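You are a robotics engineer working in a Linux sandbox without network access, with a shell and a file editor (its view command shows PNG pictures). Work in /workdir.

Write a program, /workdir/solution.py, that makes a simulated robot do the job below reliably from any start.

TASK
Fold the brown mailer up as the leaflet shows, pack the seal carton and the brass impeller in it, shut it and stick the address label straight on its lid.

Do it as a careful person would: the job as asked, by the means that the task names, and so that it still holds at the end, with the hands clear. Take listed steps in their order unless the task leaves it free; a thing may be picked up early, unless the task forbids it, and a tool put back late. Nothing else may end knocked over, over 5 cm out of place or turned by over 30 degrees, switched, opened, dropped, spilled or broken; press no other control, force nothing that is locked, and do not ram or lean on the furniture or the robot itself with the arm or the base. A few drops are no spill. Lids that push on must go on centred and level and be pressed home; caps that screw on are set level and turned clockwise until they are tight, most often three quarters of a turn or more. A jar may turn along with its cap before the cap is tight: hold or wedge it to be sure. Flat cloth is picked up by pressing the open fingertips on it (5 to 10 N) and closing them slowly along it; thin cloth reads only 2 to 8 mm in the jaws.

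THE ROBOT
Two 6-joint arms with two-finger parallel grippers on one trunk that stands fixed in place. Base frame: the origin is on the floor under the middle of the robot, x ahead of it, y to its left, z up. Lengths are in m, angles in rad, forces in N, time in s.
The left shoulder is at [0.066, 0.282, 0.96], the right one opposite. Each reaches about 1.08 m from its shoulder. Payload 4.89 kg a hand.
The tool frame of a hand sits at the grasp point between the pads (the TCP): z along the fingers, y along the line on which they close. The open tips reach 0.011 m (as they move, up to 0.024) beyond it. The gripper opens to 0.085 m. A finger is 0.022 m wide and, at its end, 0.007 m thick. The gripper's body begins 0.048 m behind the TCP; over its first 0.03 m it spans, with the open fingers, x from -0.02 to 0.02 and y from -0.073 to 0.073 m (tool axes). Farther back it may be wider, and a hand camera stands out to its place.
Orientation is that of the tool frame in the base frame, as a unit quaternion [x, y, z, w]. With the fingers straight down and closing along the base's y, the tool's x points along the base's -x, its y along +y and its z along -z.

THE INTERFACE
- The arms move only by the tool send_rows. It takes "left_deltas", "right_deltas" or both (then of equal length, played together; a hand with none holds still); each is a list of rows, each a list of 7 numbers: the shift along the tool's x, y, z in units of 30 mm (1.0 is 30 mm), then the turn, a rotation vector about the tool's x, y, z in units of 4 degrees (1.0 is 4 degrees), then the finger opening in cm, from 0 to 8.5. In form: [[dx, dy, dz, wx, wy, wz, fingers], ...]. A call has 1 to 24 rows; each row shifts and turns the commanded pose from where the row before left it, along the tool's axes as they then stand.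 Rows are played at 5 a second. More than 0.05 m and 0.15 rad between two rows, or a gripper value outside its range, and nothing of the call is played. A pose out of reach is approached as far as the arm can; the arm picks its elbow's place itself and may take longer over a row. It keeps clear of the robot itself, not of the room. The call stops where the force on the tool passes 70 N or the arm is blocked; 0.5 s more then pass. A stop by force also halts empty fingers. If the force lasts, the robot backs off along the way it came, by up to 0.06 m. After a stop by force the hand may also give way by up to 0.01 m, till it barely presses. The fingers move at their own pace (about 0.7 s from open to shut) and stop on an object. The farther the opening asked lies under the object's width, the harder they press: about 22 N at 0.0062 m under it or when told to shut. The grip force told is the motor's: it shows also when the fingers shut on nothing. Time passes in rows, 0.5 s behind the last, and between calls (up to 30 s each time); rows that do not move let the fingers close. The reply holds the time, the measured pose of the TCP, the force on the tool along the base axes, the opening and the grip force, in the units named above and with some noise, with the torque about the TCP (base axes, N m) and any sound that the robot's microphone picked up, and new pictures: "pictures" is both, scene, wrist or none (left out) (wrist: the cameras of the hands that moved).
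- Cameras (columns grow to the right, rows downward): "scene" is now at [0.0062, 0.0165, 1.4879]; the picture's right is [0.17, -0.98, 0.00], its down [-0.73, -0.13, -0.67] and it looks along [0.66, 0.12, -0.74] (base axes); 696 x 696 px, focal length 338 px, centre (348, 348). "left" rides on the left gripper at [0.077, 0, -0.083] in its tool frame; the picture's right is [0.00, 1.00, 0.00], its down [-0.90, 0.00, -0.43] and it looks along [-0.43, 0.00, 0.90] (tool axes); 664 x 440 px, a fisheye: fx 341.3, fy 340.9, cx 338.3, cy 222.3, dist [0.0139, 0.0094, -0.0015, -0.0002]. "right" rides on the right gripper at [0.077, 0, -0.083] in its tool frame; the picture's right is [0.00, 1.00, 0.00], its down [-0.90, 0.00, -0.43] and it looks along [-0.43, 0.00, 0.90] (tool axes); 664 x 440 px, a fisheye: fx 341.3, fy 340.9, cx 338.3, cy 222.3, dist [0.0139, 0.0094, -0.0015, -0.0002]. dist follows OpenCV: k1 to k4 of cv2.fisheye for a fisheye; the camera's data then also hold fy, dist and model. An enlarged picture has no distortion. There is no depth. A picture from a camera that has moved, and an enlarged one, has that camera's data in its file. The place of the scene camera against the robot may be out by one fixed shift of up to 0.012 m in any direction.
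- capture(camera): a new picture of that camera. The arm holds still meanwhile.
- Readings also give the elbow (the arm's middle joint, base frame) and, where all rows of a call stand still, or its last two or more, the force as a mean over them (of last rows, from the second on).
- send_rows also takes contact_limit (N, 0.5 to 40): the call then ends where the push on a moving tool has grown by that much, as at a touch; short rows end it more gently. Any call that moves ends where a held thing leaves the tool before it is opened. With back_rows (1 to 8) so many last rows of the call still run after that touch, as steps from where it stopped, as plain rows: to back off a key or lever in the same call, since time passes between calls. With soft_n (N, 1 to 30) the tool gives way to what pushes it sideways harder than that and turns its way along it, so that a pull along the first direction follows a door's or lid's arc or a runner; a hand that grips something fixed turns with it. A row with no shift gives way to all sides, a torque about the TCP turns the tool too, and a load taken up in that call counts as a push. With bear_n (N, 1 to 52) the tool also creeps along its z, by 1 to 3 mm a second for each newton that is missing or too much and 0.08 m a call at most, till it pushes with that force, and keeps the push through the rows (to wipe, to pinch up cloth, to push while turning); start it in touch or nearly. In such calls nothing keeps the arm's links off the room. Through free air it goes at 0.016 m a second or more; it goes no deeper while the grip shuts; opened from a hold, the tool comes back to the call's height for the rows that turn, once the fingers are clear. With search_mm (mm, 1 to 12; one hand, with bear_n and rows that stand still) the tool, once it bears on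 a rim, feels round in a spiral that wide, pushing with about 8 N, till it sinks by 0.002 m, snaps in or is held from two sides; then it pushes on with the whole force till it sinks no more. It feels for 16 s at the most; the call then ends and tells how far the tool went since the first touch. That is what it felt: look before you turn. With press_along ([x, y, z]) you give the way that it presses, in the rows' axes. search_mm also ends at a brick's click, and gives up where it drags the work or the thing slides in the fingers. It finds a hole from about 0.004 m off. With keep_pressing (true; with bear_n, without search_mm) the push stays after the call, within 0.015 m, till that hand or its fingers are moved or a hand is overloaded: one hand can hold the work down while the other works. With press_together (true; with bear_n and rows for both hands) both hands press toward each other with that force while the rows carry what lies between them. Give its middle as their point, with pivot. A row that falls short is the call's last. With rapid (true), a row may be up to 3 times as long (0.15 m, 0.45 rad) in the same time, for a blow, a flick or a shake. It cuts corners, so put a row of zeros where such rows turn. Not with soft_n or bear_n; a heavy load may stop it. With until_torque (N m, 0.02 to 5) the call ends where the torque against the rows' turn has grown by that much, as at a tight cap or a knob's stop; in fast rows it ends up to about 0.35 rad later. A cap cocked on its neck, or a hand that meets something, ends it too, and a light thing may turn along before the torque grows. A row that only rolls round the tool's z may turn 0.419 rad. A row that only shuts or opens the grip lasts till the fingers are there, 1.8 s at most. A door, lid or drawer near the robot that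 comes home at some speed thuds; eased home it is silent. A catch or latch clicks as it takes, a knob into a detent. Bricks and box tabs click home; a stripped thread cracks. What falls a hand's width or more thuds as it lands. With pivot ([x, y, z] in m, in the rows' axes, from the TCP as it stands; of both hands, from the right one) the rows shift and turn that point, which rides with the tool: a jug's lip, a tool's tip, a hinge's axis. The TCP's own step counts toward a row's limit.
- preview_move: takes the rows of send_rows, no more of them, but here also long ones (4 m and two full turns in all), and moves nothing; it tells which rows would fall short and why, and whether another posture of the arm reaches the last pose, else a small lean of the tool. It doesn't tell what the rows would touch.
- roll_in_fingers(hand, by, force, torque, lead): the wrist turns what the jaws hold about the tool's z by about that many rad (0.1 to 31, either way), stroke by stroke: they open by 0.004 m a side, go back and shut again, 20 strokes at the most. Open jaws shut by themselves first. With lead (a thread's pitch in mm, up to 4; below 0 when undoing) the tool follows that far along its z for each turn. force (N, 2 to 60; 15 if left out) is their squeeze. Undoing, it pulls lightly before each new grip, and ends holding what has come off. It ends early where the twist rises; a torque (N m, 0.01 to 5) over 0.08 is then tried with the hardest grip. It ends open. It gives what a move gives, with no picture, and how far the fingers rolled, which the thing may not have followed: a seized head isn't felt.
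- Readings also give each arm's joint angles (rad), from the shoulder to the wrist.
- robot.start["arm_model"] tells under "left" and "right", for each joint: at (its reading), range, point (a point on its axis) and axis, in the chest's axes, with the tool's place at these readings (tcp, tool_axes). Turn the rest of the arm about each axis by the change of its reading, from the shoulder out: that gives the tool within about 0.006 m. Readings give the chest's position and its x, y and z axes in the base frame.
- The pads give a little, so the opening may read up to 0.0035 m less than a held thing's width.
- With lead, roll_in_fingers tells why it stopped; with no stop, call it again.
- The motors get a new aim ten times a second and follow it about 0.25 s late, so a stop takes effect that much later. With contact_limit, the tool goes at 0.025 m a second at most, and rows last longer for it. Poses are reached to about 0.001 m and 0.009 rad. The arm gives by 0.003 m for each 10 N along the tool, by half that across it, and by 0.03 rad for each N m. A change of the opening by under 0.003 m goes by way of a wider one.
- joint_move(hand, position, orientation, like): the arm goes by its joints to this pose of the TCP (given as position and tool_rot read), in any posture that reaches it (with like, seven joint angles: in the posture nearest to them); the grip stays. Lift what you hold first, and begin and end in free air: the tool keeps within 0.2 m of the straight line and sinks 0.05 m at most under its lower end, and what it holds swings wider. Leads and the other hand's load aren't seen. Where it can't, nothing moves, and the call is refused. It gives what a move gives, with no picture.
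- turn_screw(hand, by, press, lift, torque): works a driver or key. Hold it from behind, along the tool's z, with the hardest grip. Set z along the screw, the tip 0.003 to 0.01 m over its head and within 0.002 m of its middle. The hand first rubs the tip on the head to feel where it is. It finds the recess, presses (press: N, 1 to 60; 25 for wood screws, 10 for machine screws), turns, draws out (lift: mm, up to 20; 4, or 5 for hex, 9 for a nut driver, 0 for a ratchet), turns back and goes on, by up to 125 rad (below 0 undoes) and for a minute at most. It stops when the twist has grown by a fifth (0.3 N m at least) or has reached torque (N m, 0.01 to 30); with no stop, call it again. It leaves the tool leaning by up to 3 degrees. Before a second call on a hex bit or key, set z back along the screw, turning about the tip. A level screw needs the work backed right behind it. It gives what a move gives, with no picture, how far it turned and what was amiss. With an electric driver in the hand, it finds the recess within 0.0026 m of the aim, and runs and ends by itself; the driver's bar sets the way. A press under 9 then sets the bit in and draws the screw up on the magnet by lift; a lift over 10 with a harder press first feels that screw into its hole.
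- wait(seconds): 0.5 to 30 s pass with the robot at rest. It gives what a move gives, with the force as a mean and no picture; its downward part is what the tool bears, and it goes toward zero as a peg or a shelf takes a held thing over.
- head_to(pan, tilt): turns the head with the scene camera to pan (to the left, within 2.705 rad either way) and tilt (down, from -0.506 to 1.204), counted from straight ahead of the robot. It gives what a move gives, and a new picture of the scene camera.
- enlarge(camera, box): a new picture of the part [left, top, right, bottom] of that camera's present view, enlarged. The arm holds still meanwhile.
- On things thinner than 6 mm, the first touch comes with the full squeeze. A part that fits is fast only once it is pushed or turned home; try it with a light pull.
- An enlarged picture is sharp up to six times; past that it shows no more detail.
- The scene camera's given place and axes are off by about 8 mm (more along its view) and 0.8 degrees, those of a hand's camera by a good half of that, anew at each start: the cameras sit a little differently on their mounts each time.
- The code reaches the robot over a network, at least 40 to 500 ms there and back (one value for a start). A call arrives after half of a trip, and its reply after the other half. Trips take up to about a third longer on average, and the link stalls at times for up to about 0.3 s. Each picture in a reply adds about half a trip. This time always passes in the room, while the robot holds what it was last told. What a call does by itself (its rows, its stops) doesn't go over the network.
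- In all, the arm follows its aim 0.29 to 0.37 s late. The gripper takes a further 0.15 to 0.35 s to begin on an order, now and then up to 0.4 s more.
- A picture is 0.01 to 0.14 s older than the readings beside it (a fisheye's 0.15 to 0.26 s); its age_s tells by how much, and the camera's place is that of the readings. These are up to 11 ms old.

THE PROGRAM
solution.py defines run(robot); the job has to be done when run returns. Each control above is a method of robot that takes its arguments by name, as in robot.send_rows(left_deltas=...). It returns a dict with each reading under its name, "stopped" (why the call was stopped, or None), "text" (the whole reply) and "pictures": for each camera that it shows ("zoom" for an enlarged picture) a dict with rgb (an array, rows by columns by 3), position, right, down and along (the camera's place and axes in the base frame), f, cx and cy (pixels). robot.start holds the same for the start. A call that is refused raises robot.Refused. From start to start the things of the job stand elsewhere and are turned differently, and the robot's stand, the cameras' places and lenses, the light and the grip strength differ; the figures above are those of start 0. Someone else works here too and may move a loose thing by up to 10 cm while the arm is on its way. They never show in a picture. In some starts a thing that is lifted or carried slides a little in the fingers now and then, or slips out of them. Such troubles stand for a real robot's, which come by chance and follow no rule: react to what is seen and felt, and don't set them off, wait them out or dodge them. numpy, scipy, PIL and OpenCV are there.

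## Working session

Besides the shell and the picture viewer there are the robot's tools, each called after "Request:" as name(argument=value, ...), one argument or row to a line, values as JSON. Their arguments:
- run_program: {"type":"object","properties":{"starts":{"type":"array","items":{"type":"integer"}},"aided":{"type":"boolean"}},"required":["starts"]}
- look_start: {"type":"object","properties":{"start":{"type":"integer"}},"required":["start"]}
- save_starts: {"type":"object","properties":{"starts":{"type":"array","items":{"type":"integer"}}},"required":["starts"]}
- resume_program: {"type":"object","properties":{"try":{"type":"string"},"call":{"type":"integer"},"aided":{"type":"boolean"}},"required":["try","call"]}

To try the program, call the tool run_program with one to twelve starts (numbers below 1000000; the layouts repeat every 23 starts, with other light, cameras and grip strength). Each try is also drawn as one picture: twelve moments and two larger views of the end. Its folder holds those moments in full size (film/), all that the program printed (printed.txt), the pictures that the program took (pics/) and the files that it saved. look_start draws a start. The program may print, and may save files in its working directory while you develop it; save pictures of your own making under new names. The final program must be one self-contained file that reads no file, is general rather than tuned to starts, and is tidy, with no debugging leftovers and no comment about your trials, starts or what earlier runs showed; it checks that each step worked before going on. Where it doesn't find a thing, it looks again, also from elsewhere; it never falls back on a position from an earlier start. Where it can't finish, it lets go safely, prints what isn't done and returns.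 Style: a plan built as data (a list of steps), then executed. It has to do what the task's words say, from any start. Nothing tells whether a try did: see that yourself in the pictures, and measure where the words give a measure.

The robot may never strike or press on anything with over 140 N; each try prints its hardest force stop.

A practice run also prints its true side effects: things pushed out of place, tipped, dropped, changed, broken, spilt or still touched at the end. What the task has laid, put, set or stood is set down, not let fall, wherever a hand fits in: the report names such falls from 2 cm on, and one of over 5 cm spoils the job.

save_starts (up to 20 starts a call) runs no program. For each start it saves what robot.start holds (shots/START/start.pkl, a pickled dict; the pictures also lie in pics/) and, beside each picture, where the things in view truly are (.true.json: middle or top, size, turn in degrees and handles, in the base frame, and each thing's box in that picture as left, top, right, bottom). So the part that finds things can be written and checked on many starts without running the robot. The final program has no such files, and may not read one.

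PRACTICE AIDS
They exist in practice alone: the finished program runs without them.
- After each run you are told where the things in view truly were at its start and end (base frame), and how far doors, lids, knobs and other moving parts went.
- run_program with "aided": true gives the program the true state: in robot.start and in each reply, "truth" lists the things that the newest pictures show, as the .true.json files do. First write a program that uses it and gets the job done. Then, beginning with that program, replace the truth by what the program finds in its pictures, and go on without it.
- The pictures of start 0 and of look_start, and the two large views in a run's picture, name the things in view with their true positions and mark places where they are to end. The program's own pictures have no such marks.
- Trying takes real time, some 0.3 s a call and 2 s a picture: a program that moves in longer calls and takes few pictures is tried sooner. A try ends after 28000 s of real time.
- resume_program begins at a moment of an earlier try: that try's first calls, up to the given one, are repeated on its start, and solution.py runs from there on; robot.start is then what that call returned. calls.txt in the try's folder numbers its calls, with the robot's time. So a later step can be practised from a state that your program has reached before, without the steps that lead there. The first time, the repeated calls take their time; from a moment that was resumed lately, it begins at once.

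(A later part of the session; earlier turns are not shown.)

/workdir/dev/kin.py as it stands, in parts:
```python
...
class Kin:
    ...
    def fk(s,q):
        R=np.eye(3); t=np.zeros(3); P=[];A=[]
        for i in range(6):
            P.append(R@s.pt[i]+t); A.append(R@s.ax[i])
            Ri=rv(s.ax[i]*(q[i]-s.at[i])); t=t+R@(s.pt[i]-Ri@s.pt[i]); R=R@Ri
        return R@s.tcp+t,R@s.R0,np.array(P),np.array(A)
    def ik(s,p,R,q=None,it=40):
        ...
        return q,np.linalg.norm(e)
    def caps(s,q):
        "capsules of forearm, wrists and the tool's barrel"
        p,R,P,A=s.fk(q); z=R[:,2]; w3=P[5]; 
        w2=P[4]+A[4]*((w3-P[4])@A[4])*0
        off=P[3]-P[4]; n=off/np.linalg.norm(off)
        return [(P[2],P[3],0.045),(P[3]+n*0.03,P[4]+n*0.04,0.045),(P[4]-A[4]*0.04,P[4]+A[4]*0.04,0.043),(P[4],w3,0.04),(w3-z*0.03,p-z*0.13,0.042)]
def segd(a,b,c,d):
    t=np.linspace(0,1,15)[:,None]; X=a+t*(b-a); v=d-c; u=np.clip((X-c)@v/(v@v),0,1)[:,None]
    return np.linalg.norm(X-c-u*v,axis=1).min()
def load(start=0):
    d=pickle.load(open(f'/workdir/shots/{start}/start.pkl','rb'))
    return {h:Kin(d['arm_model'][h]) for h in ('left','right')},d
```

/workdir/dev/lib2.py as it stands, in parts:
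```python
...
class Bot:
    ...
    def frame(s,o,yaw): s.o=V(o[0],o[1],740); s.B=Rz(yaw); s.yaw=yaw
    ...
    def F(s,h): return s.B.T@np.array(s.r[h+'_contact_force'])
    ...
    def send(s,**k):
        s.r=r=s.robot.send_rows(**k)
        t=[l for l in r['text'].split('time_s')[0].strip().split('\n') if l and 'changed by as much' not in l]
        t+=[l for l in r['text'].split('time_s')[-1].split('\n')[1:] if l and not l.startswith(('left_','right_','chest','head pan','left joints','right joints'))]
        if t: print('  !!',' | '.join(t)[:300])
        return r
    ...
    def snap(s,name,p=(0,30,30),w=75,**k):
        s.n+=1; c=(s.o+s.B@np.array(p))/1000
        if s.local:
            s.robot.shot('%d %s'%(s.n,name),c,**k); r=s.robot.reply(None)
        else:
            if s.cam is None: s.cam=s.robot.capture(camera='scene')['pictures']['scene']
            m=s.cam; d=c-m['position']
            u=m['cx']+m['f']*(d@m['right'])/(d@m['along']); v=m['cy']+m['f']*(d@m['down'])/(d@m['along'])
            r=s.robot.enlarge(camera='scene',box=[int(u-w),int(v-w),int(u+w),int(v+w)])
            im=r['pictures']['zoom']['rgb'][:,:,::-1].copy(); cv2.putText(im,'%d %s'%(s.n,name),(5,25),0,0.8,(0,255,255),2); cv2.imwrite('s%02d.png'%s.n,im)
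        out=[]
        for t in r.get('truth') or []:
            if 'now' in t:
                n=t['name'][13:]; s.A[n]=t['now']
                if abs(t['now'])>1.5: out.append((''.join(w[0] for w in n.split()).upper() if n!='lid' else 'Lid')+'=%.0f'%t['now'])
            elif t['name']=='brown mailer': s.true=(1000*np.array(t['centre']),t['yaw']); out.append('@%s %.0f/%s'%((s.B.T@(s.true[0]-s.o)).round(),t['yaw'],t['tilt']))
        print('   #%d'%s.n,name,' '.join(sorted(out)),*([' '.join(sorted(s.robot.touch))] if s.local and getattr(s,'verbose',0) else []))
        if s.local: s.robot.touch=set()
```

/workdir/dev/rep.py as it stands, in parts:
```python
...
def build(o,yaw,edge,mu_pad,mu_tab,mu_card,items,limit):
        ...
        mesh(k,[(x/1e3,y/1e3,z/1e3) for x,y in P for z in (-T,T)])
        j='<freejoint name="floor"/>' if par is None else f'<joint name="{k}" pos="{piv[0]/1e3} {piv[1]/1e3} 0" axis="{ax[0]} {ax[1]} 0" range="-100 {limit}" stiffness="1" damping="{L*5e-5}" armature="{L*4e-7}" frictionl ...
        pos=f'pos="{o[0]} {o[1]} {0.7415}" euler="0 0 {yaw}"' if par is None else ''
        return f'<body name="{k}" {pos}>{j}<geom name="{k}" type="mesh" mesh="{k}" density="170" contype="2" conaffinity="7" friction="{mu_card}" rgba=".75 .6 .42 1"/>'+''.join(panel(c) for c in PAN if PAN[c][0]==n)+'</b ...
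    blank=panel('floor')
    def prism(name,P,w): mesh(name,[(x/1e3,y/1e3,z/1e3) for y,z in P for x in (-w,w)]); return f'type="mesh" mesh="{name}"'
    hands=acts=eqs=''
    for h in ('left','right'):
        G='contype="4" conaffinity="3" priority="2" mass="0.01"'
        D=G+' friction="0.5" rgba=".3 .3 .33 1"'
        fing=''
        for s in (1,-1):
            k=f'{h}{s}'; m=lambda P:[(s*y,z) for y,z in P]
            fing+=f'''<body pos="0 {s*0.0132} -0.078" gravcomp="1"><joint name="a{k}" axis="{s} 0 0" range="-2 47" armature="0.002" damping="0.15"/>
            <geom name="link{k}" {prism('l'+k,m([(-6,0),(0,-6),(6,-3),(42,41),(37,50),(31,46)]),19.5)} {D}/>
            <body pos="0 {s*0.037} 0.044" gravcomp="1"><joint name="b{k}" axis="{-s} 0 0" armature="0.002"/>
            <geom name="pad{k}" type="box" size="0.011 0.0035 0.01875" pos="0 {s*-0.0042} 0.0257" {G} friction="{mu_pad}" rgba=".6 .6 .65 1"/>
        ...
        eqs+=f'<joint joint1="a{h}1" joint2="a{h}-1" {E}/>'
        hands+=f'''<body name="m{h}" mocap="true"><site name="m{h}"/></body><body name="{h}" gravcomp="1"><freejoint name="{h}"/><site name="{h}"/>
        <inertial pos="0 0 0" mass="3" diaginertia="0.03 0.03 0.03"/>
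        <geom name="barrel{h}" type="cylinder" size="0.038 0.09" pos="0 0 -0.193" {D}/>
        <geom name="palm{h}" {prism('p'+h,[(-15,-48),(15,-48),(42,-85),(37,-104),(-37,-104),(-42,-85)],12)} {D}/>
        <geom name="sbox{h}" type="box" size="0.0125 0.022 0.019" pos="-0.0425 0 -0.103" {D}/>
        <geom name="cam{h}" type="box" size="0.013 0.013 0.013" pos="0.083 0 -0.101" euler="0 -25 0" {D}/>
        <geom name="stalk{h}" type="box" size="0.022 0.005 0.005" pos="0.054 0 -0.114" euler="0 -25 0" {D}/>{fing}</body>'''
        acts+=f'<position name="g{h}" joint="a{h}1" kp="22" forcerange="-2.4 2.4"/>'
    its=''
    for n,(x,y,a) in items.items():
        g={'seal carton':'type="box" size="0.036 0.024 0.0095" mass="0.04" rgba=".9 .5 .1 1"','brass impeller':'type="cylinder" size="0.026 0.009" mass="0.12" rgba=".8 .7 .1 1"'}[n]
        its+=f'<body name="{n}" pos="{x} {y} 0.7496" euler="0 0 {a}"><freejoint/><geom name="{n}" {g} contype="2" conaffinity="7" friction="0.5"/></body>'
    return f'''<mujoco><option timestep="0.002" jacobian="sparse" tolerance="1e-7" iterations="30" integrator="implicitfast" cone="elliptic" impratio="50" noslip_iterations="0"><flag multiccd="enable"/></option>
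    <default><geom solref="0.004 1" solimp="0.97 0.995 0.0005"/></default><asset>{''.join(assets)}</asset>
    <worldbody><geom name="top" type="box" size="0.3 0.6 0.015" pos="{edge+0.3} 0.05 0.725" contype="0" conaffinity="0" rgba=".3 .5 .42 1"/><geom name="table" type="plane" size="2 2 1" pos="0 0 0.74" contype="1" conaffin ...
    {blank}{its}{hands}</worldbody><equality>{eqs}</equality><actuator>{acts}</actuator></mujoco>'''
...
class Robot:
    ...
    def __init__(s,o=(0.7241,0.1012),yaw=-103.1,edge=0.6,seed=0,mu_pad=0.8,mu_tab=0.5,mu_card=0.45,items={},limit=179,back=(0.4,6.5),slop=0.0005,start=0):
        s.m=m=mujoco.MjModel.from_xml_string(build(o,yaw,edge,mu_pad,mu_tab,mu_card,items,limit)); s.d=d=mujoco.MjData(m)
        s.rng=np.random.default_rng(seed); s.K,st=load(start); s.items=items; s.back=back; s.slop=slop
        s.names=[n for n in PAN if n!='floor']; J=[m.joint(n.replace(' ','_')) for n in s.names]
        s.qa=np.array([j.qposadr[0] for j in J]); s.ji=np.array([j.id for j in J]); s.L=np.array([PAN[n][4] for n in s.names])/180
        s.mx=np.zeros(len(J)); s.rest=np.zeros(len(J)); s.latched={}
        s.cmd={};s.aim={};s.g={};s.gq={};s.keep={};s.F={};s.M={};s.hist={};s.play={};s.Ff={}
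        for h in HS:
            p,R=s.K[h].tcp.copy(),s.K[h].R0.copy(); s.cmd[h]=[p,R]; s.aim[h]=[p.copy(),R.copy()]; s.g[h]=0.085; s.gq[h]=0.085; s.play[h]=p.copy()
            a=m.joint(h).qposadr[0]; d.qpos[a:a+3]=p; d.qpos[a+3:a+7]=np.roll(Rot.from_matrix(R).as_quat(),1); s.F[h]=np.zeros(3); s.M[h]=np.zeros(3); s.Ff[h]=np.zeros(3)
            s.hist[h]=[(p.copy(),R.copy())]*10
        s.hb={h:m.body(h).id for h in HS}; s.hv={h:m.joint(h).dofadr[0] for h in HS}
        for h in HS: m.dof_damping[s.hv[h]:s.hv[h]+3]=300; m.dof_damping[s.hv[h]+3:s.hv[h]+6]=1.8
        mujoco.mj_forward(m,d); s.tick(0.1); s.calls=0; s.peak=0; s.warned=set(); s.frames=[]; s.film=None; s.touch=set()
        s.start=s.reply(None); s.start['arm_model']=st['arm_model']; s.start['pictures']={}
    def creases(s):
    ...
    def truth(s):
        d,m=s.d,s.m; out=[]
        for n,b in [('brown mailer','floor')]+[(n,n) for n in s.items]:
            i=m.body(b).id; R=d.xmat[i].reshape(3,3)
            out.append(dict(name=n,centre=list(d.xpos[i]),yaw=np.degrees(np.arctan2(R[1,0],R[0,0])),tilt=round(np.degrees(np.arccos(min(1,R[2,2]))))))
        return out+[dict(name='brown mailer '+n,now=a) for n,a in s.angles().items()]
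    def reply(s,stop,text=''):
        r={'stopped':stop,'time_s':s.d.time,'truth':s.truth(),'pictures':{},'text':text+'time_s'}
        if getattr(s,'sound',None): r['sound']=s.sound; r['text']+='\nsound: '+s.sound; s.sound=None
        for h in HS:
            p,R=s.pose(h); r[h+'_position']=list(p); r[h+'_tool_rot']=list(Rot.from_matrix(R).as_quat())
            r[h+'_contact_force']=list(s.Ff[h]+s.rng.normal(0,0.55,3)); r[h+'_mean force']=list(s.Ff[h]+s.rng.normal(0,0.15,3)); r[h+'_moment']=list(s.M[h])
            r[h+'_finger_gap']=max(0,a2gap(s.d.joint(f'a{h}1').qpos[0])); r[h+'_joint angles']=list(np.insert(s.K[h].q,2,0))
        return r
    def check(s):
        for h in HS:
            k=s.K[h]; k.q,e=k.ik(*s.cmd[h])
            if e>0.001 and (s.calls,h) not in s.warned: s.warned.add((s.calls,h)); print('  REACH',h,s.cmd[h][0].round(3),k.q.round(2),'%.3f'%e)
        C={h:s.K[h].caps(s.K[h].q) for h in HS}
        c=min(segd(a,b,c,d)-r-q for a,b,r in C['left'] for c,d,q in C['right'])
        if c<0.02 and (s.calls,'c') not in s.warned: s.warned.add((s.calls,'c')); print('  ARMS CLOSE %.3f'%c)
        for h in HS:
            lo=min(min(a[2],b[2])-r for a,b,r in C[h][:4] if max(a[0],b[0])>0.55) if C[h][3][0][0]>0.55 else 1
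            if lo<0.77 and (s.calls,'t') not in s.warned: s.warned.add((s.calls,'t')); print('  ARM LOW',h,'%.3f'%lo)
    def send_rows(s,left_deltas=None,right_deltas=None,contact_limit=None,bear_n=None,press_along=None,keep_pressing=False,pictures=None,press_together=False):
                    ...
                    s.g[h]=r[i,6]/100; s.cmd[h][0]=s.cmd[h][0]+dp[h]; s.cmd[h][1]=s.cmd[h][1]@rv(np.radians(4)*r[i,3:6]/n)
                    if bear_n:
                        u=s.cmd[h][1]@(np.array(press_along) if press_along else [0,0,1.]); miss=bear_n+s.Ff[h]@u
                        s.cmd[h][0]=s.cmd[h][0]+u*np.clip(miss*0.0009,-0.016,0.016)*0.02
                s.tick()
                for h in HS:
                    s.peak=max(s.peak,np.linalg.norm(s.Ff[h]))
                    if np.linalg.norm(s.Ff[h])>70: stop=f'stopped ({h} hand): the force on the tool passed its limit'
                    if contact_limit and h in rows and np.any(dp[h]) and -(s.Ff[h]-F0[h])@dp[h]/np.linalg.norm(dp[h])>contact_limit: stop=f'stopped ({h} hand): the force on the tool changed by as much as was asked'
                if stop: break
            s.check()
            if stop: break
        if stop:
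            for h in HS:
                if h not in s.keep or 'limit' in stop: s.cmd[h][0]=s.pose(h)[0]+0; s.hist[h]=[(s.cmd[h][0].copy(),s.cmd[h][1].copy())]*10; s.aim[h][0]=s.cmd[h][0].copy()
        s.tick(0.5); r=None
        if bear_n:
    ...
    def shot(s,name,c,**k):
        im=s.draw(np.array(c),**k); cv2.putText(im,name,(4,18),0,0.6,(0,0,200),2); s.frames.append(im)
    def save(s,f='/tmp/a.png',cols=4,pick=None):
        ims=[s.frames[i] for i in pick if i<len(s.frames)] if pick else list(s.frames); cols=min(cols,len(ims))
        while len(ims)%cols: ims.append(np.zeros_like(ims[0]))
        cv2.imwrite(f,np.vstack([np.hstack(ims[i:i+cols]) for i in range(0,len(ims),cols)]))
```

View /tmp/a.png

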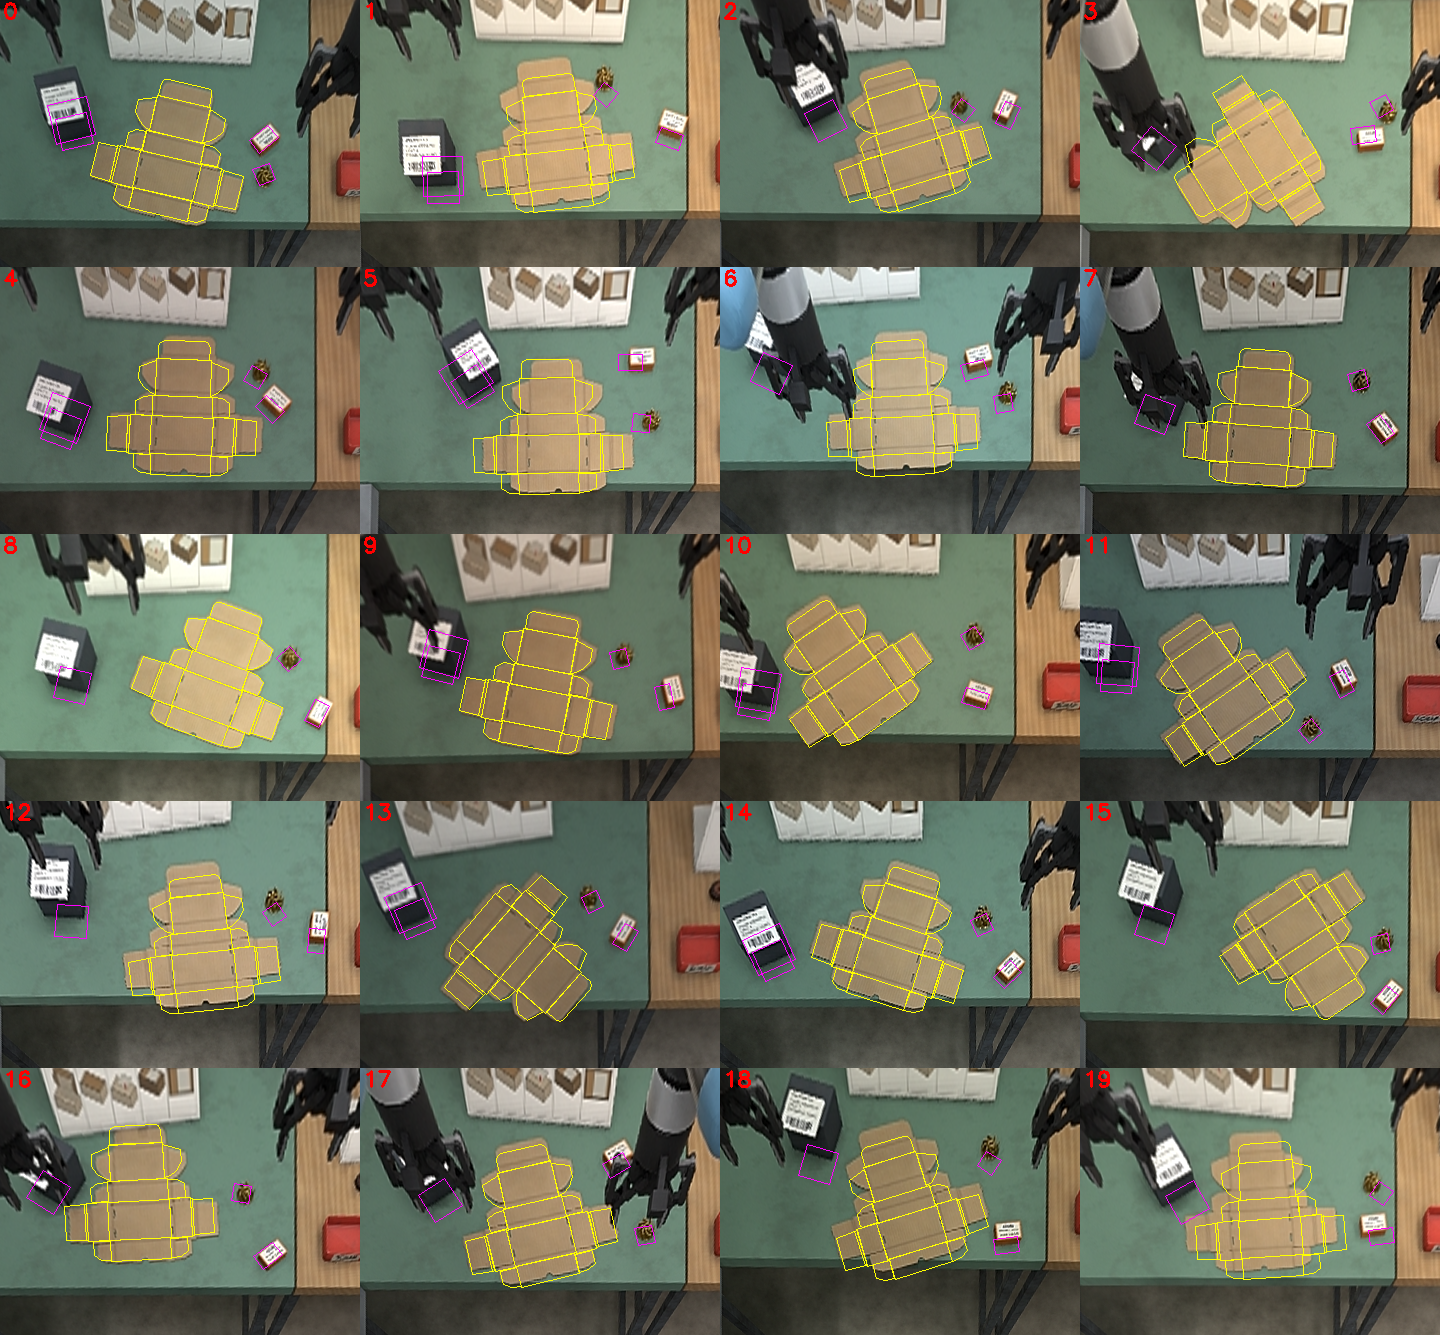

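```bash
cd /workdir/dev; python3 - <<'E'
s=open('kin.py').read()
i=s.index("    def caps(s,q):"); j=s.index("def segd")
s=s[:i]+'''    def caps(s,q):
        "capsules of forearm, wrists and the tool's barrel"
        p,R,P,A=s.fk(q); z=R[:,2]; W=P[5]-z*0.1
        n=P[4]-P[3]; n/=np.linalg.norm(n); a=W-P[4]; a/=np.linalg.norm(a); cam=p+R@[0.083,0,-0.101]
        return [(P[2],P[3],0.04),(P[3]-n*0.02,P[3]+n*0.12,0.04),(P[4]-a*0.01,P[4]+a*0.11,0.04),(W-z*0.02,W+z*0.06,0.04),(W,p-z*0.125,0.04),(p-z*0.103,cam,0.018),(p-z*0.064-R[:,1]*0.052,p-z*0.064+R[:,1]*0.052,0.02)]
'''+s[j:]
open('kin.py','w').write(s)
s=open('rep.py').read()
s=s.replace('''pos="{edge+0.3} 0.05 0.725" contype="0" conaffinity="0" rgba=".3 .5 .42 1"/>''','''pos="{edge+0.3} 0.05 0.725" contype="8" conaffinity="0" rgba=".3 .5 .42 1"/>''')
s=s.replace('''contype="1" conaffinity="6" priority="1"''','''contype="0" conaffinity="2" priority="1"''').replace('''G='contype="4" conaffinity="3" priority''','''G='contype="4" conaffinity="10" priority''')
s=s.replace("if c<0.02 and","if c<0.045 and")
s=s.replace("for a,b,r in C[h][:4] if max(a[0],b[0])>0.55) if C[h][3][0][0]>0.55 else 1","if max(a[0],b[0])>0.55 else 1 for a,b,r in C[h][:4])").replace("min(min(a[2],b[2])-r if","min(min(a[2],b[2])-r if")
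open('rep.py','w').write(s)
E
grep -n "lo=min" rep.py
cat > core.py <<'E'
import numpy as np, cv2, time
from scipy.spatial.transform import Rotation

HANDS = ('left', 'right')
TABLE = 740.0
UP = np.array([0., 0., 1.])


class Failed(Exception):
    """A step did not have the effect it should have."""


def sind(a): return np.sin(np.radians(a))
def cosd(a): return np.cos(np.radians(a))
def vec(*a): return np.array(a, float)
def turn(v): return Rotation.from_rotvec(np.radians(v)).as_matrix()
def turn_z(a): return turn([0, 0, a])
def other(hand): return HANDS[hand == 'left']


def pose(x, y, z, az=-90, lx=0, ly=0, gap=0):
    """Fingertip place, bearing of the hand camera, lean of the hand towards x and y, opening."""
    return vec(x, y, z, az, lx, ly, gap)


def but(p, **changes):
    """Pose p with some entries set (x=...) or shifted (dx=...)."""
    p = p.copy()
    names = ('x', 'y', 'z', 'az', 'lx', 'ly', 'gap')
    for name, value in changes.items():
        if name in names:
            p[names.index(name)] = value
        else:
            p[names.index(name[1:])] += value
    return p


def mirrored(p):
    return p * vec(-1, 1, 1, -1, -1, 1, 1) - vec(0, 0, 0, 180, 0, 0, 0)


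def tool_axes(p):
    return turn([-p[5], p[4], 0]) @ turn_z(p[3]) @ np.diag([1., -1., -1.])


def tip_reach(gap):
    """How far the fingertips stand beyond the tool's centre point."""
    return np.sqrt(57.5 ** 2 - (np.clip(gap, 0, 85) / 2 - 5.5) ** 2) - 33.6


def tcp(p):
    axes = tool_axes(p)
    return p[:3] - axes[:, 2] * tip_reach(p[6]), axes


class Frame:
    """A frame on the table top: at yaw 0 its x points to the robot's right and its y away from it."""

    def __init__(self, x, y, yaw=0.0):
        self.origin, self.yaw, self.axes = vec(x, y, TABLE), yaw, turn_z(yaw - 90)

    def point(self, p): return np.asarray(p, float) @ self.axes.T + self.origin
    def local(self, p): return (np.asarray(p, float) - self.origin) @ self.axes

    def to_base(self, p):
        return np.r_[self.point(p[:3]), p[3] + self.yaw - 90, self.axes[:2, :2] @ p[4:6], p[6]]

    def from_base(self, p):
        return np.r_[self.local(p[:3]), p[3] - self.yaw + 90, p[4:6] @ self.axes[:2, :2], p[6]]


class Arms:
    """Moves the hands along poses given in self.frame."""

    def __init__(self, robot):
        self.robot, self.reading, self.frame = robot, robot.start, Frame(700, 0)
        self.target = {h: self.measured(h, self.gap(h)) for h in HANDS}
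        self.clicks = 0

    def gap(self, hand): return float(np.clip(1000 * self.reading[hand + '_finger_gap'], 0, 85))

    def measured(self, hand, gap):
        axes = Rotation.from_quat(self.reading[hand + '_tool_rot']).as_matrix()
        top = -axes[:, 2]
        lean = top[:2] / max(np.hypot(*top[:2]), 1e-9) * np.degrees(np.arccos(np.clip(top[2], -1, 1)))
        camera = turn([-lean[1], lean[0], 0]).T @ axes[:, 0]
        tip = 1000 * vec(*self.reading[hand + '_position']) + axes[:, 2] * tip_reach(gap)
        return np.r_[tip, np.degrees(np.arctan2(camera[1], camera[0])) % 360 - 360, lean, gap]

    def at(self, hand): return self.frame.from_base(self.measured(hand, self.target[hand][6]))
    def aim(self, hand): return self.frame.from_base(self.target[hand])

    def force(self, hand):
        return vec(*self.reading.get(hand + '_mean force', self.reading[hand + '_contact_force'])) @ self.frame.axes

    def resync(self, hand, turned=False):
        n = 6 if turned else 3
        self.target[hand][:n] = self.measured(hand, self.target[hand][6])[:n]

    def send(self, **call):
        self.reading = self.robot.send_rows(**call)
        return self.reading

    def move(self, paths, step=45, swing=8.2, still=0, push=None, **options):
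        """Play the hands' paths together, waypoint by waypoint. True if the call was stopped."""
        track = {h: [self.target[h]] for h in paths}
        for i in range(max(map(len, paths.values()))):
            legs = {h: (track[h][-1], self.frame.to_base(path[min(i, len(path) - 1)])) for h, path in paths.items()}
            n = 1
            while not all(self.fits(np.linspace(a, b, n + 1), step, swing) for a, b in legs.values()):
                n += 1
            for h, (a, b) in legs.items():
                track[h] += [np.r_[p[:6], b[6]] + np.r_[tool_axes(p)[:, 2] * (tip_reach(b[6]) - tip_reach(p[6])), 0, 0, 0, 0]
                             for p in np.linspace(a, b, n + 1)[1:]]
        rows = {h: [self.row(a, b) for a, b in zip(t, t[1:] + t[-1:] * still)] for h, t in track.items()}
        for h, t in track.items():
            rows[h] += [self.row(t[-1], t[-1])] * (len(t) - 1 + still - len(rows[h]))
        count = len(next(iter(rows.values())))
        for i in range(0, count, 24):
            if push is not None:
                t = next(iter(track.values()))
                way = tool_axes(t[min(i, len(t) - 1)]).T @ self.frame.axes @ push
                options['press_along'] = [float(x) for x in way / np.linalg.norm(way)]
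            stopped = self.send(**{h + '_deltas': r[i:i + 24] for h, r in rows.items()}, **options)['stopped']
            if stopped:
                break
        for h, t in track.items():
            self.target[h] = t[-1].copy()
            if stopped or 'bear_n' in options:
                self.resync(h, turned=bool(stopped))
        return bool(stopped)

    def fits(self, poses, step, swing):
        rows = np.array([self.row(a, b) for a, b in zip(poses, poses[1:])])
        return (np.linalg.norm(rows[:, :3], axis=1).max() * 30 <= step + 1e-3
                and np.linalg.norm(rows[:, 3:6], axis=1).max() * 4 <= swing + 1e-3)

    @staticmethod
    def row(a, b):
        (p, axes), (q, next_axes) = tcp(a), tcp(b)
        spin = Rotation.from_matrix(axes.T @ next_axes).as_rotvec(degrees=True)
        return [round(float(x), 6) for x in (*(axes.T @ (q - p) / 30), *(spin / 4), b[6] / 10)]

    def go(self, hand, *path, **options): return self.move({hand: path}, **options)

    def settle(self, hand, goal, tolerance=0.8):
        """Take out what is left of the error at the end of a move."""
        for _ in range(3):
            if np.abs(self.at(hand)[:3] - goal[:3]).max() < tolerance:
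                return
            self.resync(hand)
            self.go(hand, goal, still=1)

    def press(self, hand, newtons, way=-UP, rows=5):
        """Bear on what lies ahead and keep bearing. True once the force has built up."""
        for _ in range(5):
            self.go(hand, self.aim(hand), still=rows - 1, bear_n=newtons, keep_pressing=True, push=way)
            if -self.reading_force(hand) @ way > 0.7 * newtons:
                return True
        return False

    def reading_force(self, hand): return vec(*self.reading[hand + '_contact_force']) @ self.frame.axes
E
cat > dbg.py <<'E'

np.set_printoptions(precision=1, suppress=True, linewidth=200)
class Dev(Arms):
    def __init__(s, robot):
        super().__init__(robot); s.n = 0; s.A = {}; s.local = hasattr(type(robot), 'shot'); s.cam = None; s.calls = 0; s.seen = set(); s.t0 = time.time()
    def send(s, **k):
        r = super().send(**k); s.calls += 1
        t = [l for l in r['text'].split('time_s')[0].strip().split('\n') if l and 'changed by as much' not in l]
        t += [l for l in r['text'].split('time_s')[-1].split('\n')[1:] if l and not l.startswith(('left_', 'right_', 'chest', 'head pan', 'left joints', 'right joints'))]
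        t = [l for l in t if not (l.startswith(('stops so far', 'hardest')) and l in s.seen)]; s.seen |= set(t)
        if t: print('  !!', ' | '.join(t)[:260])
        if 'would meet' in r['text'] or 'blocked' in r['text'] or 'passed' in (r['stopped'] or ''):
            s.bad = getattr(s, 'bad', 0) + 1
            if s.bad > getattr(s, 'allow', 0): raise Failed('blocked')
        return r
    def log(s, t='', hs=HANDS):
        print(t, 't=%.0f' % s.reading['time_s'], *[h[0].upper() + str(s.at(h)[:3]) + ' F' + str(s.force(h)) + (' g%.1f' % s.gap(h) if s.target[h][6] or s.gap(h) > 1 else '') for h in ([hs] if isinstance(hs, str) else hs)], (s.reading['stopped'] or '')[:30])
    def snap(s, name, p=(0, 30, 40), w=75, real=True, **k):
        if not s.local and not real: return
        s.n += 1; c = s.frame.point(p) / 1000
        if s.local:
            s.robot.shot('%d %s' % (s.n, name), c, **k); r = s.robot.reply(None)
        else:
            if s.cam is None: s.cam = s.robot.start['pictures'].get('scene') or s.robot.capture(camera='scene')['pictures']['scene']
            m = s.cam; d = c - m['position']
            u = m['cx'] + m['f'] * (d @ m['right']) / (d @ m['along']); v = m['cy'] + m['f'] * (d @ m['down']) / (d @ m['along'])
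            r = s.robot.enlarge(camera='scene', box=[int(u - w), int(v - w), int(u + w), int(v + w)]); s.calls += 1
            im = r['pictures']['zoom']['rgb'][:, :, ::-1].copy(); cv2.putText(im, '%d %s' % (s.n, name), (5, 25), 0, 0.8, (0, 255, 255), 2); cv2.imwrite('s%02d.png' % s.n, im)
        out = []
        for t in r.get('truth') or []:
            if 'now' in t:
                n = t['name'][13:]; s.A[n] = t['now']
                if abs(t['now']) > 1.5: out.append((''.join(w[0] for w in n.split()).upper() if n != 'lid' else 'Lid') + '=%.0f' % t['now'])
            elif t['name'] == 'brown mailer':
                s.true = Frame(1000 * t['centre'][0], 1000 * t['centre'][1], t['yaw'] + 90)
                out.append('@%s %.0f/%s' % (s.frame.local(1000 * np.array(t['centre'])).round(), s.true.yaw - s.frame.yaw, t['tilt']))
        print('   #%d c%d' % (s.n, s.calls), name, ' '.join(sorted(out)), *([' '.join(sorted(s.robot.touch))] if s.local and getattr(s, 'verbose', 0) else []))
        if s.local: s.robot.touch = set()
E
cat > loc.py <<'E'
import sys; sys.path.insert(0,'/workdir/dev')
import rep
src=''.join(open('/workdir/dev/'+f).read() for f in ('core.py','dbg.py',sys.argv[1]))
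ns={}; exec(compile(src,'x','exec'),ns)
r=rep.Robot(**eval('dict(%s)'%(sys.argv[2] if len(sys.argv)>2 else '')))
try: ns['run'](r)
finally:
    print('peak %.0f N, %d calls, %.0f s'%(r.peak,r.calls,r.d.time))
    if r.frames: r.save(pick=eval(sys.argv[3]) if len(sys.argv)>3 else None)
E
python3 - <<'E'
import sys; sys.path.insert(0,'/workdir/dev')
from kin import *
exec(open('/workdir/dev/core.py').read())
K,_=load(0); F=Frame(724.1,101.2,-13.1)
def clear(pl,pr):
    C=[]
    for h,p in zip(HANDS,(pl,pr)):
        t,R=tcp(F.to_base(p)); q,e=K[h].ik(t/1000,R,it=100); C.append(K[h].caps(q))
    return min((segd(a,b,c,d)-r-q,i,j) for i,(a,b,r) in enumerate(C[0]) for j,(c,d,q) in enumerate(C[1]))
print(clear(pose(-46,35,40,lx=-15),pose(-44,-138.7,65,ly=-2)), clear(pose(-45,35,10,lx=-15),pose(-44,-135,20,ly=-2)),clear(pose(-45,35,3,lx=-15),pose(70,-135,4,ly=-2)),clear(pose(-27,10,3,lx=-15),pose(70,-20,30,ly=-2)))
E
```

```text
150:            lo=min(min(a[2],b[2])-r if max(a[0],b[0])>0.55 else 1 for a,b,r in C[h][:4])
(np.float64(0.009548351126203336), 2, 2) (np.float64(0.0021617517933079783), 2, 2) (np.float64(0.0957535483410138), 2, 2) (np.float64(0.0008501725472764773), 6, 6)
```

```bash
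cd /workdir/dev; python3 - <<'E'
s=open('rep.py').read()
s=s.replace("c=min(segd(a,b,c,d)-r-q for a,b,r in C['left'] for c,d,q in C['right'])","c=min(segd(a,b,c,d)-r-q+0.015*(i>4 or j>4) for i,(a,b,r) in enumerate(C['left']) for j,(c,d,q) in enumerate(C['right']))").replace("if c<0.045 and","if c<0.03 and")
open('rep.py','w').write(s)
E
cat > e2.py <<'E'

def side_of(hand): return (lambda p: p) if hand == 'right' else mirrored

def hold(b, hand, p, N=30):
    b.go(hand, but(p, z=8)); assert b.press(hand, N)

def raise_edge(b, hand, x, y, N, rise, inward):
    """friction lift at the edge x, then lean and feed"""
    m = side_of(hand); way = vec(-1 if hand == 'right' else 1, 0, 0)
    p = pose(x + 15, y, 0.3, az=-180, lx=2)
    b.go(hand, m(but(p, z=12)), still=1); b.resync(hand); b.go(hand, m(p), still=1); b.settle(hand, m(p)); b.log('ready', hand)
    b.press(hand, N, way, rows=4); b.log('edge', hand)
    c = m(b.aim(hand))[:3] + vec(-11, 0, 0)
    def w(dz, lean, feed):
        corner = c + vec(-inward(dz), 0, dz) - feed * vec(sind(lean), 0, cosd(lean))
        return m(pose(*(corner + 11 * vec(cosd(lean), 0, -sind(lean))), az=-180, lx=lean))
    b.go(hand, w(4, 2, 0), w(10, 4, 0), w(17, 8, 0), w(24, 16, 0), bear_n=N, push=way, keep_pressing=True, step=5); b.log('up', hand); b.snap('up', (120, y, 30), real=False)
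    c = c + (b.aim(hand) - w(24, 16, 0))[:3] * vec(-way[0], 1, 1)
    b.go(hand, w(30, 30, 2), w(rise, 45, 12), bear_n=N * 0.6, push=way, keep_pressing=True, swing=5); b.log('under', hand); b.snap('under', (120, y, 30))

def under(hinge, L, a, lean=45, ov=14):
    """(outward, up) place of a leaning fingertip that holds a panel at angle a"""
    d = vec(cosd(a), sind(a)); axis = vec(sind(lean), cosd(lean)); face = vec(-cosd(lean), sind(lean))
    c = d * L - axis * ov if a < 90 - lean else d * (L - ov)
    return vec(hinge, 1.5) + c + 1.5 * vec(sind(a), -cosd(a)) - 11 * face

def back_wall(b):
    b.move({'left': [pose(-40, -42, 90, ly=-45), pose(-40, -42, 16, ly=-45)], 'right': [pose(150, 180, 120, az=-180), pose(150, 180, 30, az=-180, lx=2)]})
    b.press('left', 30); b.log('hold')
    raise_edge(b, 'right', 134.3, 180, 4, 36, lambda dz: dz * dz / 400)
    def w(a):
        E = vec(134.3, 56.5 + 128 * cosd(a), 1.5 + 128 * sind(a)); n = vec(0, -sind(a), cosd(a))
        return pose(*(E - 28 * vec(.707, 0, .707) - n * np.interp(a, [15, 60, 90], [17, 12, 9]) + n * np.interp(a, [90, 135], [0, 9])), az=-180, lx=45)
    b.go('right', *[w(a) for a in range(25, 91, 13)], step=30); b.snap('90', (0, 50, 100), real=False, az=-110)
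    b.go('right', *[w(a) for a in (105, 120, 135, 141)], step=30, still=2); b.log('over'); b.snap('135', (0, 0, 60), az=-110)
    b.go('right', *[w(a) for a in (120, 100, 80, 68)], but(w(68), dx=50, dz=30)); b.snap('rel', (0, 50, 100))

def front_wall(b):
    def w(a, **k):
        u, z = under(56.5, 62.9, a, **k); return pose(45, -u, z, ly=-45)
    b.move({'left': [pose(-40, -42, 40, ly=-45), pose(-45, 18, 40, lx=-25), pose(-45, 18, 10, lx=-25)], 'right': [pose(200, 0, 140, az=-135, lx=20), pose(120, -150, 80, ly=-45), pose(45, -150, 10, ly=-45)]})
    b.press('left', 30); b.log('hold')
    b.go('right', but(w(-8), dy=-25), w(-8)); b.snap('ready', (0, -60, 30), real=False, az=-110)
    b.go('right', *[w(a) for a in (5, 18, 30, 44, 60, 75, 90)], step=15); b.snap('90', (0, -60, 30), real=False, az=-110)
    b.go('right', *[w(a, ov=11) for a in (105, 120, 137)], step=15, still=2); b.log('over'); b.snap('135', (0, -30, 30))
    b.go('right', *[w(a) for a in (110, 85, 60)]); b.snap('rel', (0, -30, 30))

def ears(b, hand):
    m = side_of(hand); s = 1 if hand == 'right' else -1
    def w(e, x, y, z=22): return m(pose(x, e * y, z, az=-180, lx=45))
    for e in (-1, 1):
        b.go(hand, w(e, 175, 95, 60), w(e, 118, 92, 25), w(e, 118, 62), w(e, 108, 36), w(e, 92, 28, 26), w(e, 72, 34, 30), w(e, 62, 56, 30), step=25, still=1); b.log('ear', hand); b.snap('ear', (s * 90, e * 40, 30), az=180 + s * 50)
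        b.go(hand, w(e, 72, 30, 32), w(e, 125, 20, 35), w(e, 175, 0, 60)); b.snap('rel', (s * 90, e * 40, 30), az=180 + s * 50)

def run(robot):
    b = Dev(robot); b.frame = Frame(690, 90)
    back_wall(b); front_wall(b)
    b.go('right', pose(130, -120, 60, az=-135, lx=30, ly=-30))
    ears(b, 'right')
E
time python3 loc.py e2.py "o=(0.69,0.09),yaw=-90,mu_pad=0.6"
```

```text
hold t=5 L[-40.5 -41.9  10.6] F[ 0.1  5.  37.4] R[149.7 179.5  30.5] F[-0.   0.1  0.1] 
ready t=8 R[149.4 180.    0.3] F[ 0.2  0.1 -0.2] 
edge t=11 R[145.1 180.1   0.3] F[ 5.9  0.2 -0. ] 
up t=13 R[143.2 179.9  19.7] F[ 2.9 -0.8 -1. ] 
   #1 c7 up @[-0.  0.  1.] 0/0 BW=5 Lid=3 RLW=6
under t=15 R[134.7 181.1  19.8] F[8.9 4.9 0.2] 
   #2 c8 under @[-2.  1.  1.] 1/0 BW=4 Lid=4 RLW=13
   #3 c9 90 @[-2.  1.  1.] 1/0 RLW=5
over t=20 L[-41.  -42.5  10.6] F[-2.4  2.3 36.8] R[112.1 -43.   61.7] F[-0.  -0.  -0.2] 
   #4 c10 135 @[-2.  1.  1.] 1/0 RLW=5
   #5 c11 rel @[-2.  1.  1.] 1/0 RLW=5
hold t=29 L[-44.8  17.4   4.8] F[ 2.   0.4 34.4] R[  42.6 -150.1    9.5] F[-0.2  0.2 -0. ] 
   #6 c14 ready @[-2.  1.  1.] 2/0 RLW=5
   #7 c15 90 @[-2.  1.  1.] 2/0 FW=85 RLW=5
over t=34 L[-44.9  17.4   4.8] F[ 1.4  0.4 34.6] R[ 42.1 -30.5  31.7] F[-1.7 -7.2  6.1] 
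   #8 c16 135 @[-2.  1.  1.] 2/0 FW=131 LFE=-3 RFE=-3 RLW=5
   #9 c17 rel @[-2.  1.  1.] 2/0 FW=73 RLW=5
ear t=43 R[ 60.1 -56.2  29.1] F[ 1.1 -1.7  2.1] 
   #10 c19 ear @[-4.  6.  1.] 5/0 FW=111 RFE=2 RLW=5
   #11 c20 rel @[-2.  8.  1.] 7/0 FW=73 RLW=5
ear t=48 R[59.6 54.9 28.5] F[-0.1 -0.   0. ] 
   #12 c21 ear @[-2.  8.  1.] 7/0 FW=72 RLW=5
   #13 c22 rel @[-2.  8.  1.] 7/0 FW=72 RLW=5
peak 39 N, 22 calls, 50 s
real	0m16.946s
user	0m16.987s
sys	0m0.101s
```

```bash
cd /workdir/dev; sed -i "s/b.snap('up', (120, y, 30), real=False)/b.snap('up', (120, y, 30), real=False, width=0.2, el=5)/; s/b.snap('under', (120, y, 30))/b.snap('under', (120, y, 30), width=0.2, el=5)/" e2.py; python3 loc.py e2.py "o=(0.69,0.09),yaw=-90,mu_pad=0.6" "[0,1,7,9]" >/dev/null
```

```text
(no output)
```

View /tmp/a.png

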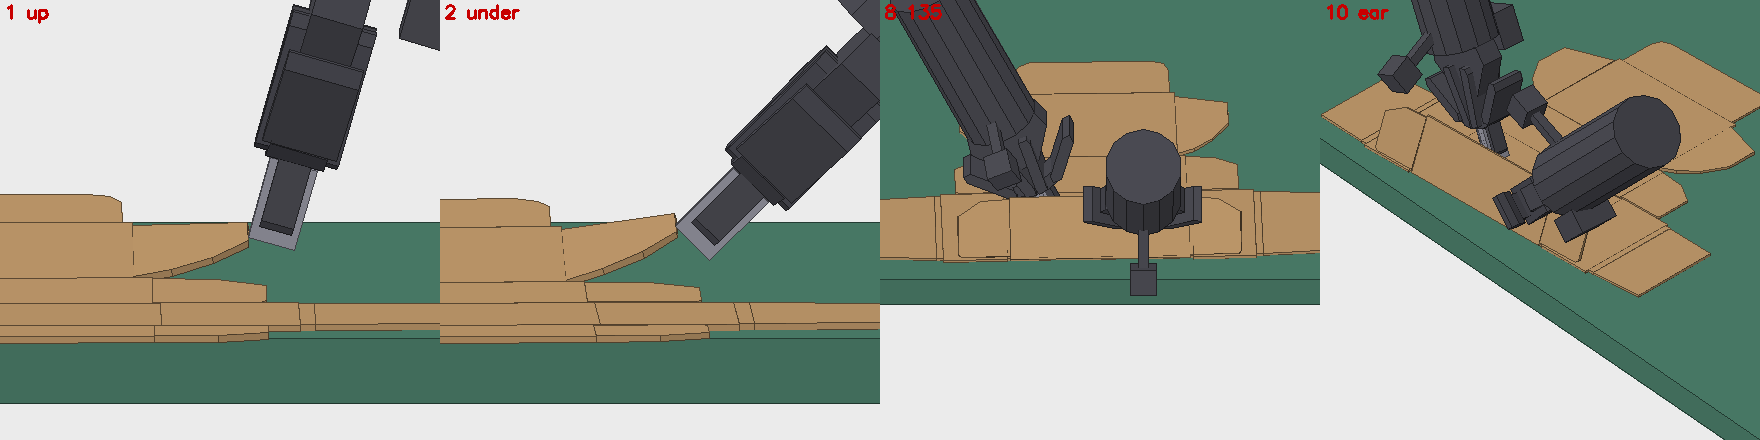

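```bash
cd /workdir/dev; python3 - <<'E'
s=open('rep.py').read()
s=s.replace('contype="8" conaffinity="0" rgba=".3 .5 .42 1"','contype="8" conaffinity="2" priority="1" friction="{mu_tab}" rgba=".3 .5 .42 1"').replace('contype="0" conaffinity="2" priority="1"','contype="0" conaffinity="0" priority="1"')
open('rep.py','w').write(s)
E
cat > e2.py <<'E'

def side_of(hand): return (lambda p: p) if hand == 'right' else mirrored

def under(hinge, L, a, lean=45, ov=14):
    """(outward, up) place of a leaning fingertip that holds a panel at angle a"""
    d = vec(cosd(a), sind(a)); axis = vec(sind(lean), cosd(lean)); face = vec(-cosd(lean), sind(lean))
    c = d * L - axis * ov if a < 90 - lean else d * (L - ov)
    return vec(hinge, 1.5) + c + 1.5 * vec(sind(a), -cosd(a)) - 11 * face

def beside(edge, hinge, r, a, ov=24):
    """(along the hinge, outward, up) place of a fingertip, leaning 45 degrees along the hinge, that holds a panel's side edge"""
    n = vec(0, -sind(a), cosd(a)); E = vec(edge, hinge + r * cosd(a), 1.5 + r * sind(a))
    return E - ov * vec(.707, 0, .707) - n * np.interp(a, [0, 30, 60, 90, 135], [17, 18, 16, 13, 0])

def back_wall(b):
    b.move({'left': [pose(-30, -100, 70, ly=-50), pose(-30, -100, 16, ly=-50)], 'right': [pose(170, 180, 90, az=-180, lx=45), pose(160, 180, 10, az=-180, lx=45)]})
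    b.go('left', pose(-30, -100, -6, ly=-50), step=8); b.log('tilt'); b.snap('tilt', (50, 50, 20), az=-90, el=10, width=0.5)
    b.go('right', pose(112, 180, 10, az=-180, lx=45), step=20)
    b.go('left', pose(-30, -100, 30, ly=-52), pose(-30, -17, 32, ly=-55), pose(-30, -17, 14, ly=-55), step=25)
    b.press('left', 30); b.log('hold'); b.snap('under', (50, 50, 20), az=-120, el=20, width=0.5)
    def w(a): return pose(*beside(134.3, 56.5, 126, a), az=-180, lx=45)
    b.go('right', *[w(a) for a in range(25, 91, 13)], step=30); b.snap('90', (0, 50, 100), real=False, az=-110)
    b.go('right', *[w(a) for a in (105, 120, 135, 141)], step=30, still=2); b.log('over'); b.snap('135', (0, 0, 60), az=-90, el=10)
    b.go('right', *[w(a) for a in (120, 100, 80, 68)], but(w(68), dx=50, dz=30)); b.snap('rel', (0, 50, 100))

def front_wall(b):
    def w(a, **k):
        u, z = under(56.5, 62.9, a, **k); return pose(45, -u, z, ly=-45)
    b.move({'left': [pose(-30, -17, 40, ly=-55), pose(-45, 18, 40, lx=-25), pose(-45, 18, 10, lx=-25)], 'right': [pose(200, 0, 140, az=-135, lx=20), pose(120, -150, 80, ly=-45), pose(45, -150, 10, ly=-45)]})
    b.press('left', 30); b.log('hold')
    b.go('right', but(w(-8), dy=-25), w(-8))
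    b.go('right', *[w(a) for a in (5, 18, 30, 44, 60, 75, 90)], step=15)
    b.go('right', *[w(a, ov=11) for a in (105, 120, 139)], step=15, still=2); b.log('over'); b.snap('135', (0, -30, 30))
    b.go('right', *[w(a) for a in (110, 85, 60)]); b.snap('rel', (0, -30, 30))

def ears(b, hand):
    m = side_of(hand); s = 1 if hand == 'right' else -1
    def w(e, x, y, z, bearing, lean=55): return m(pose(x, e * y, z, az=-180 + e * bearing, lx=lean * cosd(bearing), ly=e * lean * sind(bearing)))
    for e in (-1, 1):
        v = dict(p=(s * 90, e * 40, 30), az=180 + s * 20, el=70, width=0.3)
        b.go(hand, w(e, 165, 100, 45, 30), w(e, 130, 80, 17, 30), w(e, 126, 52, 17, 20), step=25); b.snap('ear', real=False, **v)
        b.go(hand, w(e, 112, 32, 18, 5), w(e, 92, 24, 20, -10), step=25); b.snap('ear', real=False, **v)
        b.go(hand, w(e, 70, 28, 22, -20), w(e, 58, 44, 22, -25), step=25, still=1); b.log('ear', hand); b.snap('ear', **v)
        b.go(hand, w(e, 72, 24, 24, -20), w(e, 125, 16, 28, 0), w(e, 175, 0, 45, 0)); b.snap('rel', **v)

def run(robot):
    b = Dev(robot); b.frame = Frame(625, 90)
    back_wall(b); front_wall(b)
    b.go('right', pose(130, -120, 60, az=-135, lx=30, ly=-30))
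    ears(b, 'right')
E
time python3 loc.py e2.py "o=(0.625,0.09),yaw=-90,mu_pad=0.6" "[0,1,2,3,7,8,9,10,11,12,13,14]"
```

```text
tilt t=5 L[-30.5 -99.6  -5.1] F[ 0.1 -0.2  0.4] R[160.5 179.5  10.5] F[-0.   0.1  0.1] 
   #1 c2 tilt @[ 0. -1.  6.] -0/11 FW=-2
hold t=10 L[-30.5 -18.   12.1] F[-0.1  4.  40.2] R[112.6 179.5  10.4] F[ 0.6 -0.1 -0.5] 
   #2 c5 under @[-4. -1.  6.] 2/10
   #3 c6 90 @[ -4. -14.  18.] 1/55
over t=15 L[-31.1 -25.4   5.9] F[ -3.1 -27.1   9.6] R[117.6 -41.6  66. ] F[ 2.2 -3.5  6. ] 
   #4 c7 135 @[ -5. -21.   6.] -5/45 BW=81 RBE=44
   #5 c8 rel @[ -6. -19.  12.] -1/55 BW=42 RBE=27
hold t=24 L[-44.8  18.5   4.8] F[ 1.7  0.1 35. ] R[  45.5 -149.5   10.5] F[ 0.3 -0.1 -0.2] 
over t=29 L[-45.2  19.8   4.8] F[ 0.   6.9 33.7] R[ 45.8 -32.4  35. ] F[  1.2 -18.3  19. ] 
   #6 c13 135 @[ -5. -10.   1.] -1/0 BW=38 FW=138 LFE=-10 RBE=27 RFE=-10
   #7 c14 rel @[ -5. -10.   2.] -1/0 BW=38 FW=78 RBE=27
   #8 c16 ear @[ -5. -10.   2.] -1/0 BW=38 FW=93 RBE=27 RFE=30
   #9 c17 ear @[ -5. -10.   1.] -0/0 BW=38 FW=85 RBE=27 RFE=90
ear t=40 R[ 58.8 -43.2  21.8] F[0.7 0.9 0.8] 
   #10 c18 ear @[ -5. -10.   2.] -1/0 BW=38 FW=70 RBE=27 RFE=141
   #11 c19 rel @[ -5. -10.   1.] -1/0 BW=38 FW=76 RBE=27 RFE=78
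   #12 c20 ear @[ -5. -10.   2.] -1/0 BW=39 FW=76 RBE=29 RFE=78
   #13 c21 ear @[ -5. -10.   2.] -1/0 BW=40 FW=76 RBE=89 RFE=78
ear t=47 R[59.1 42.9 22. ] F[ 1.2 -2.2  1.4] 
   #14 c22 ear @[ -5. -10.   1.] -0/0 BW=33 FW=76 RBE=155 RFE=80
   #15 c23 rel @[ -5. -10.   1.] -0/0 BW=38 FW=76 RBE=87 RFE=78
peak 40 N, 23 calls, 49 s
real	0m24.963s
user	0m22.481s
sys	0m0.507s
```

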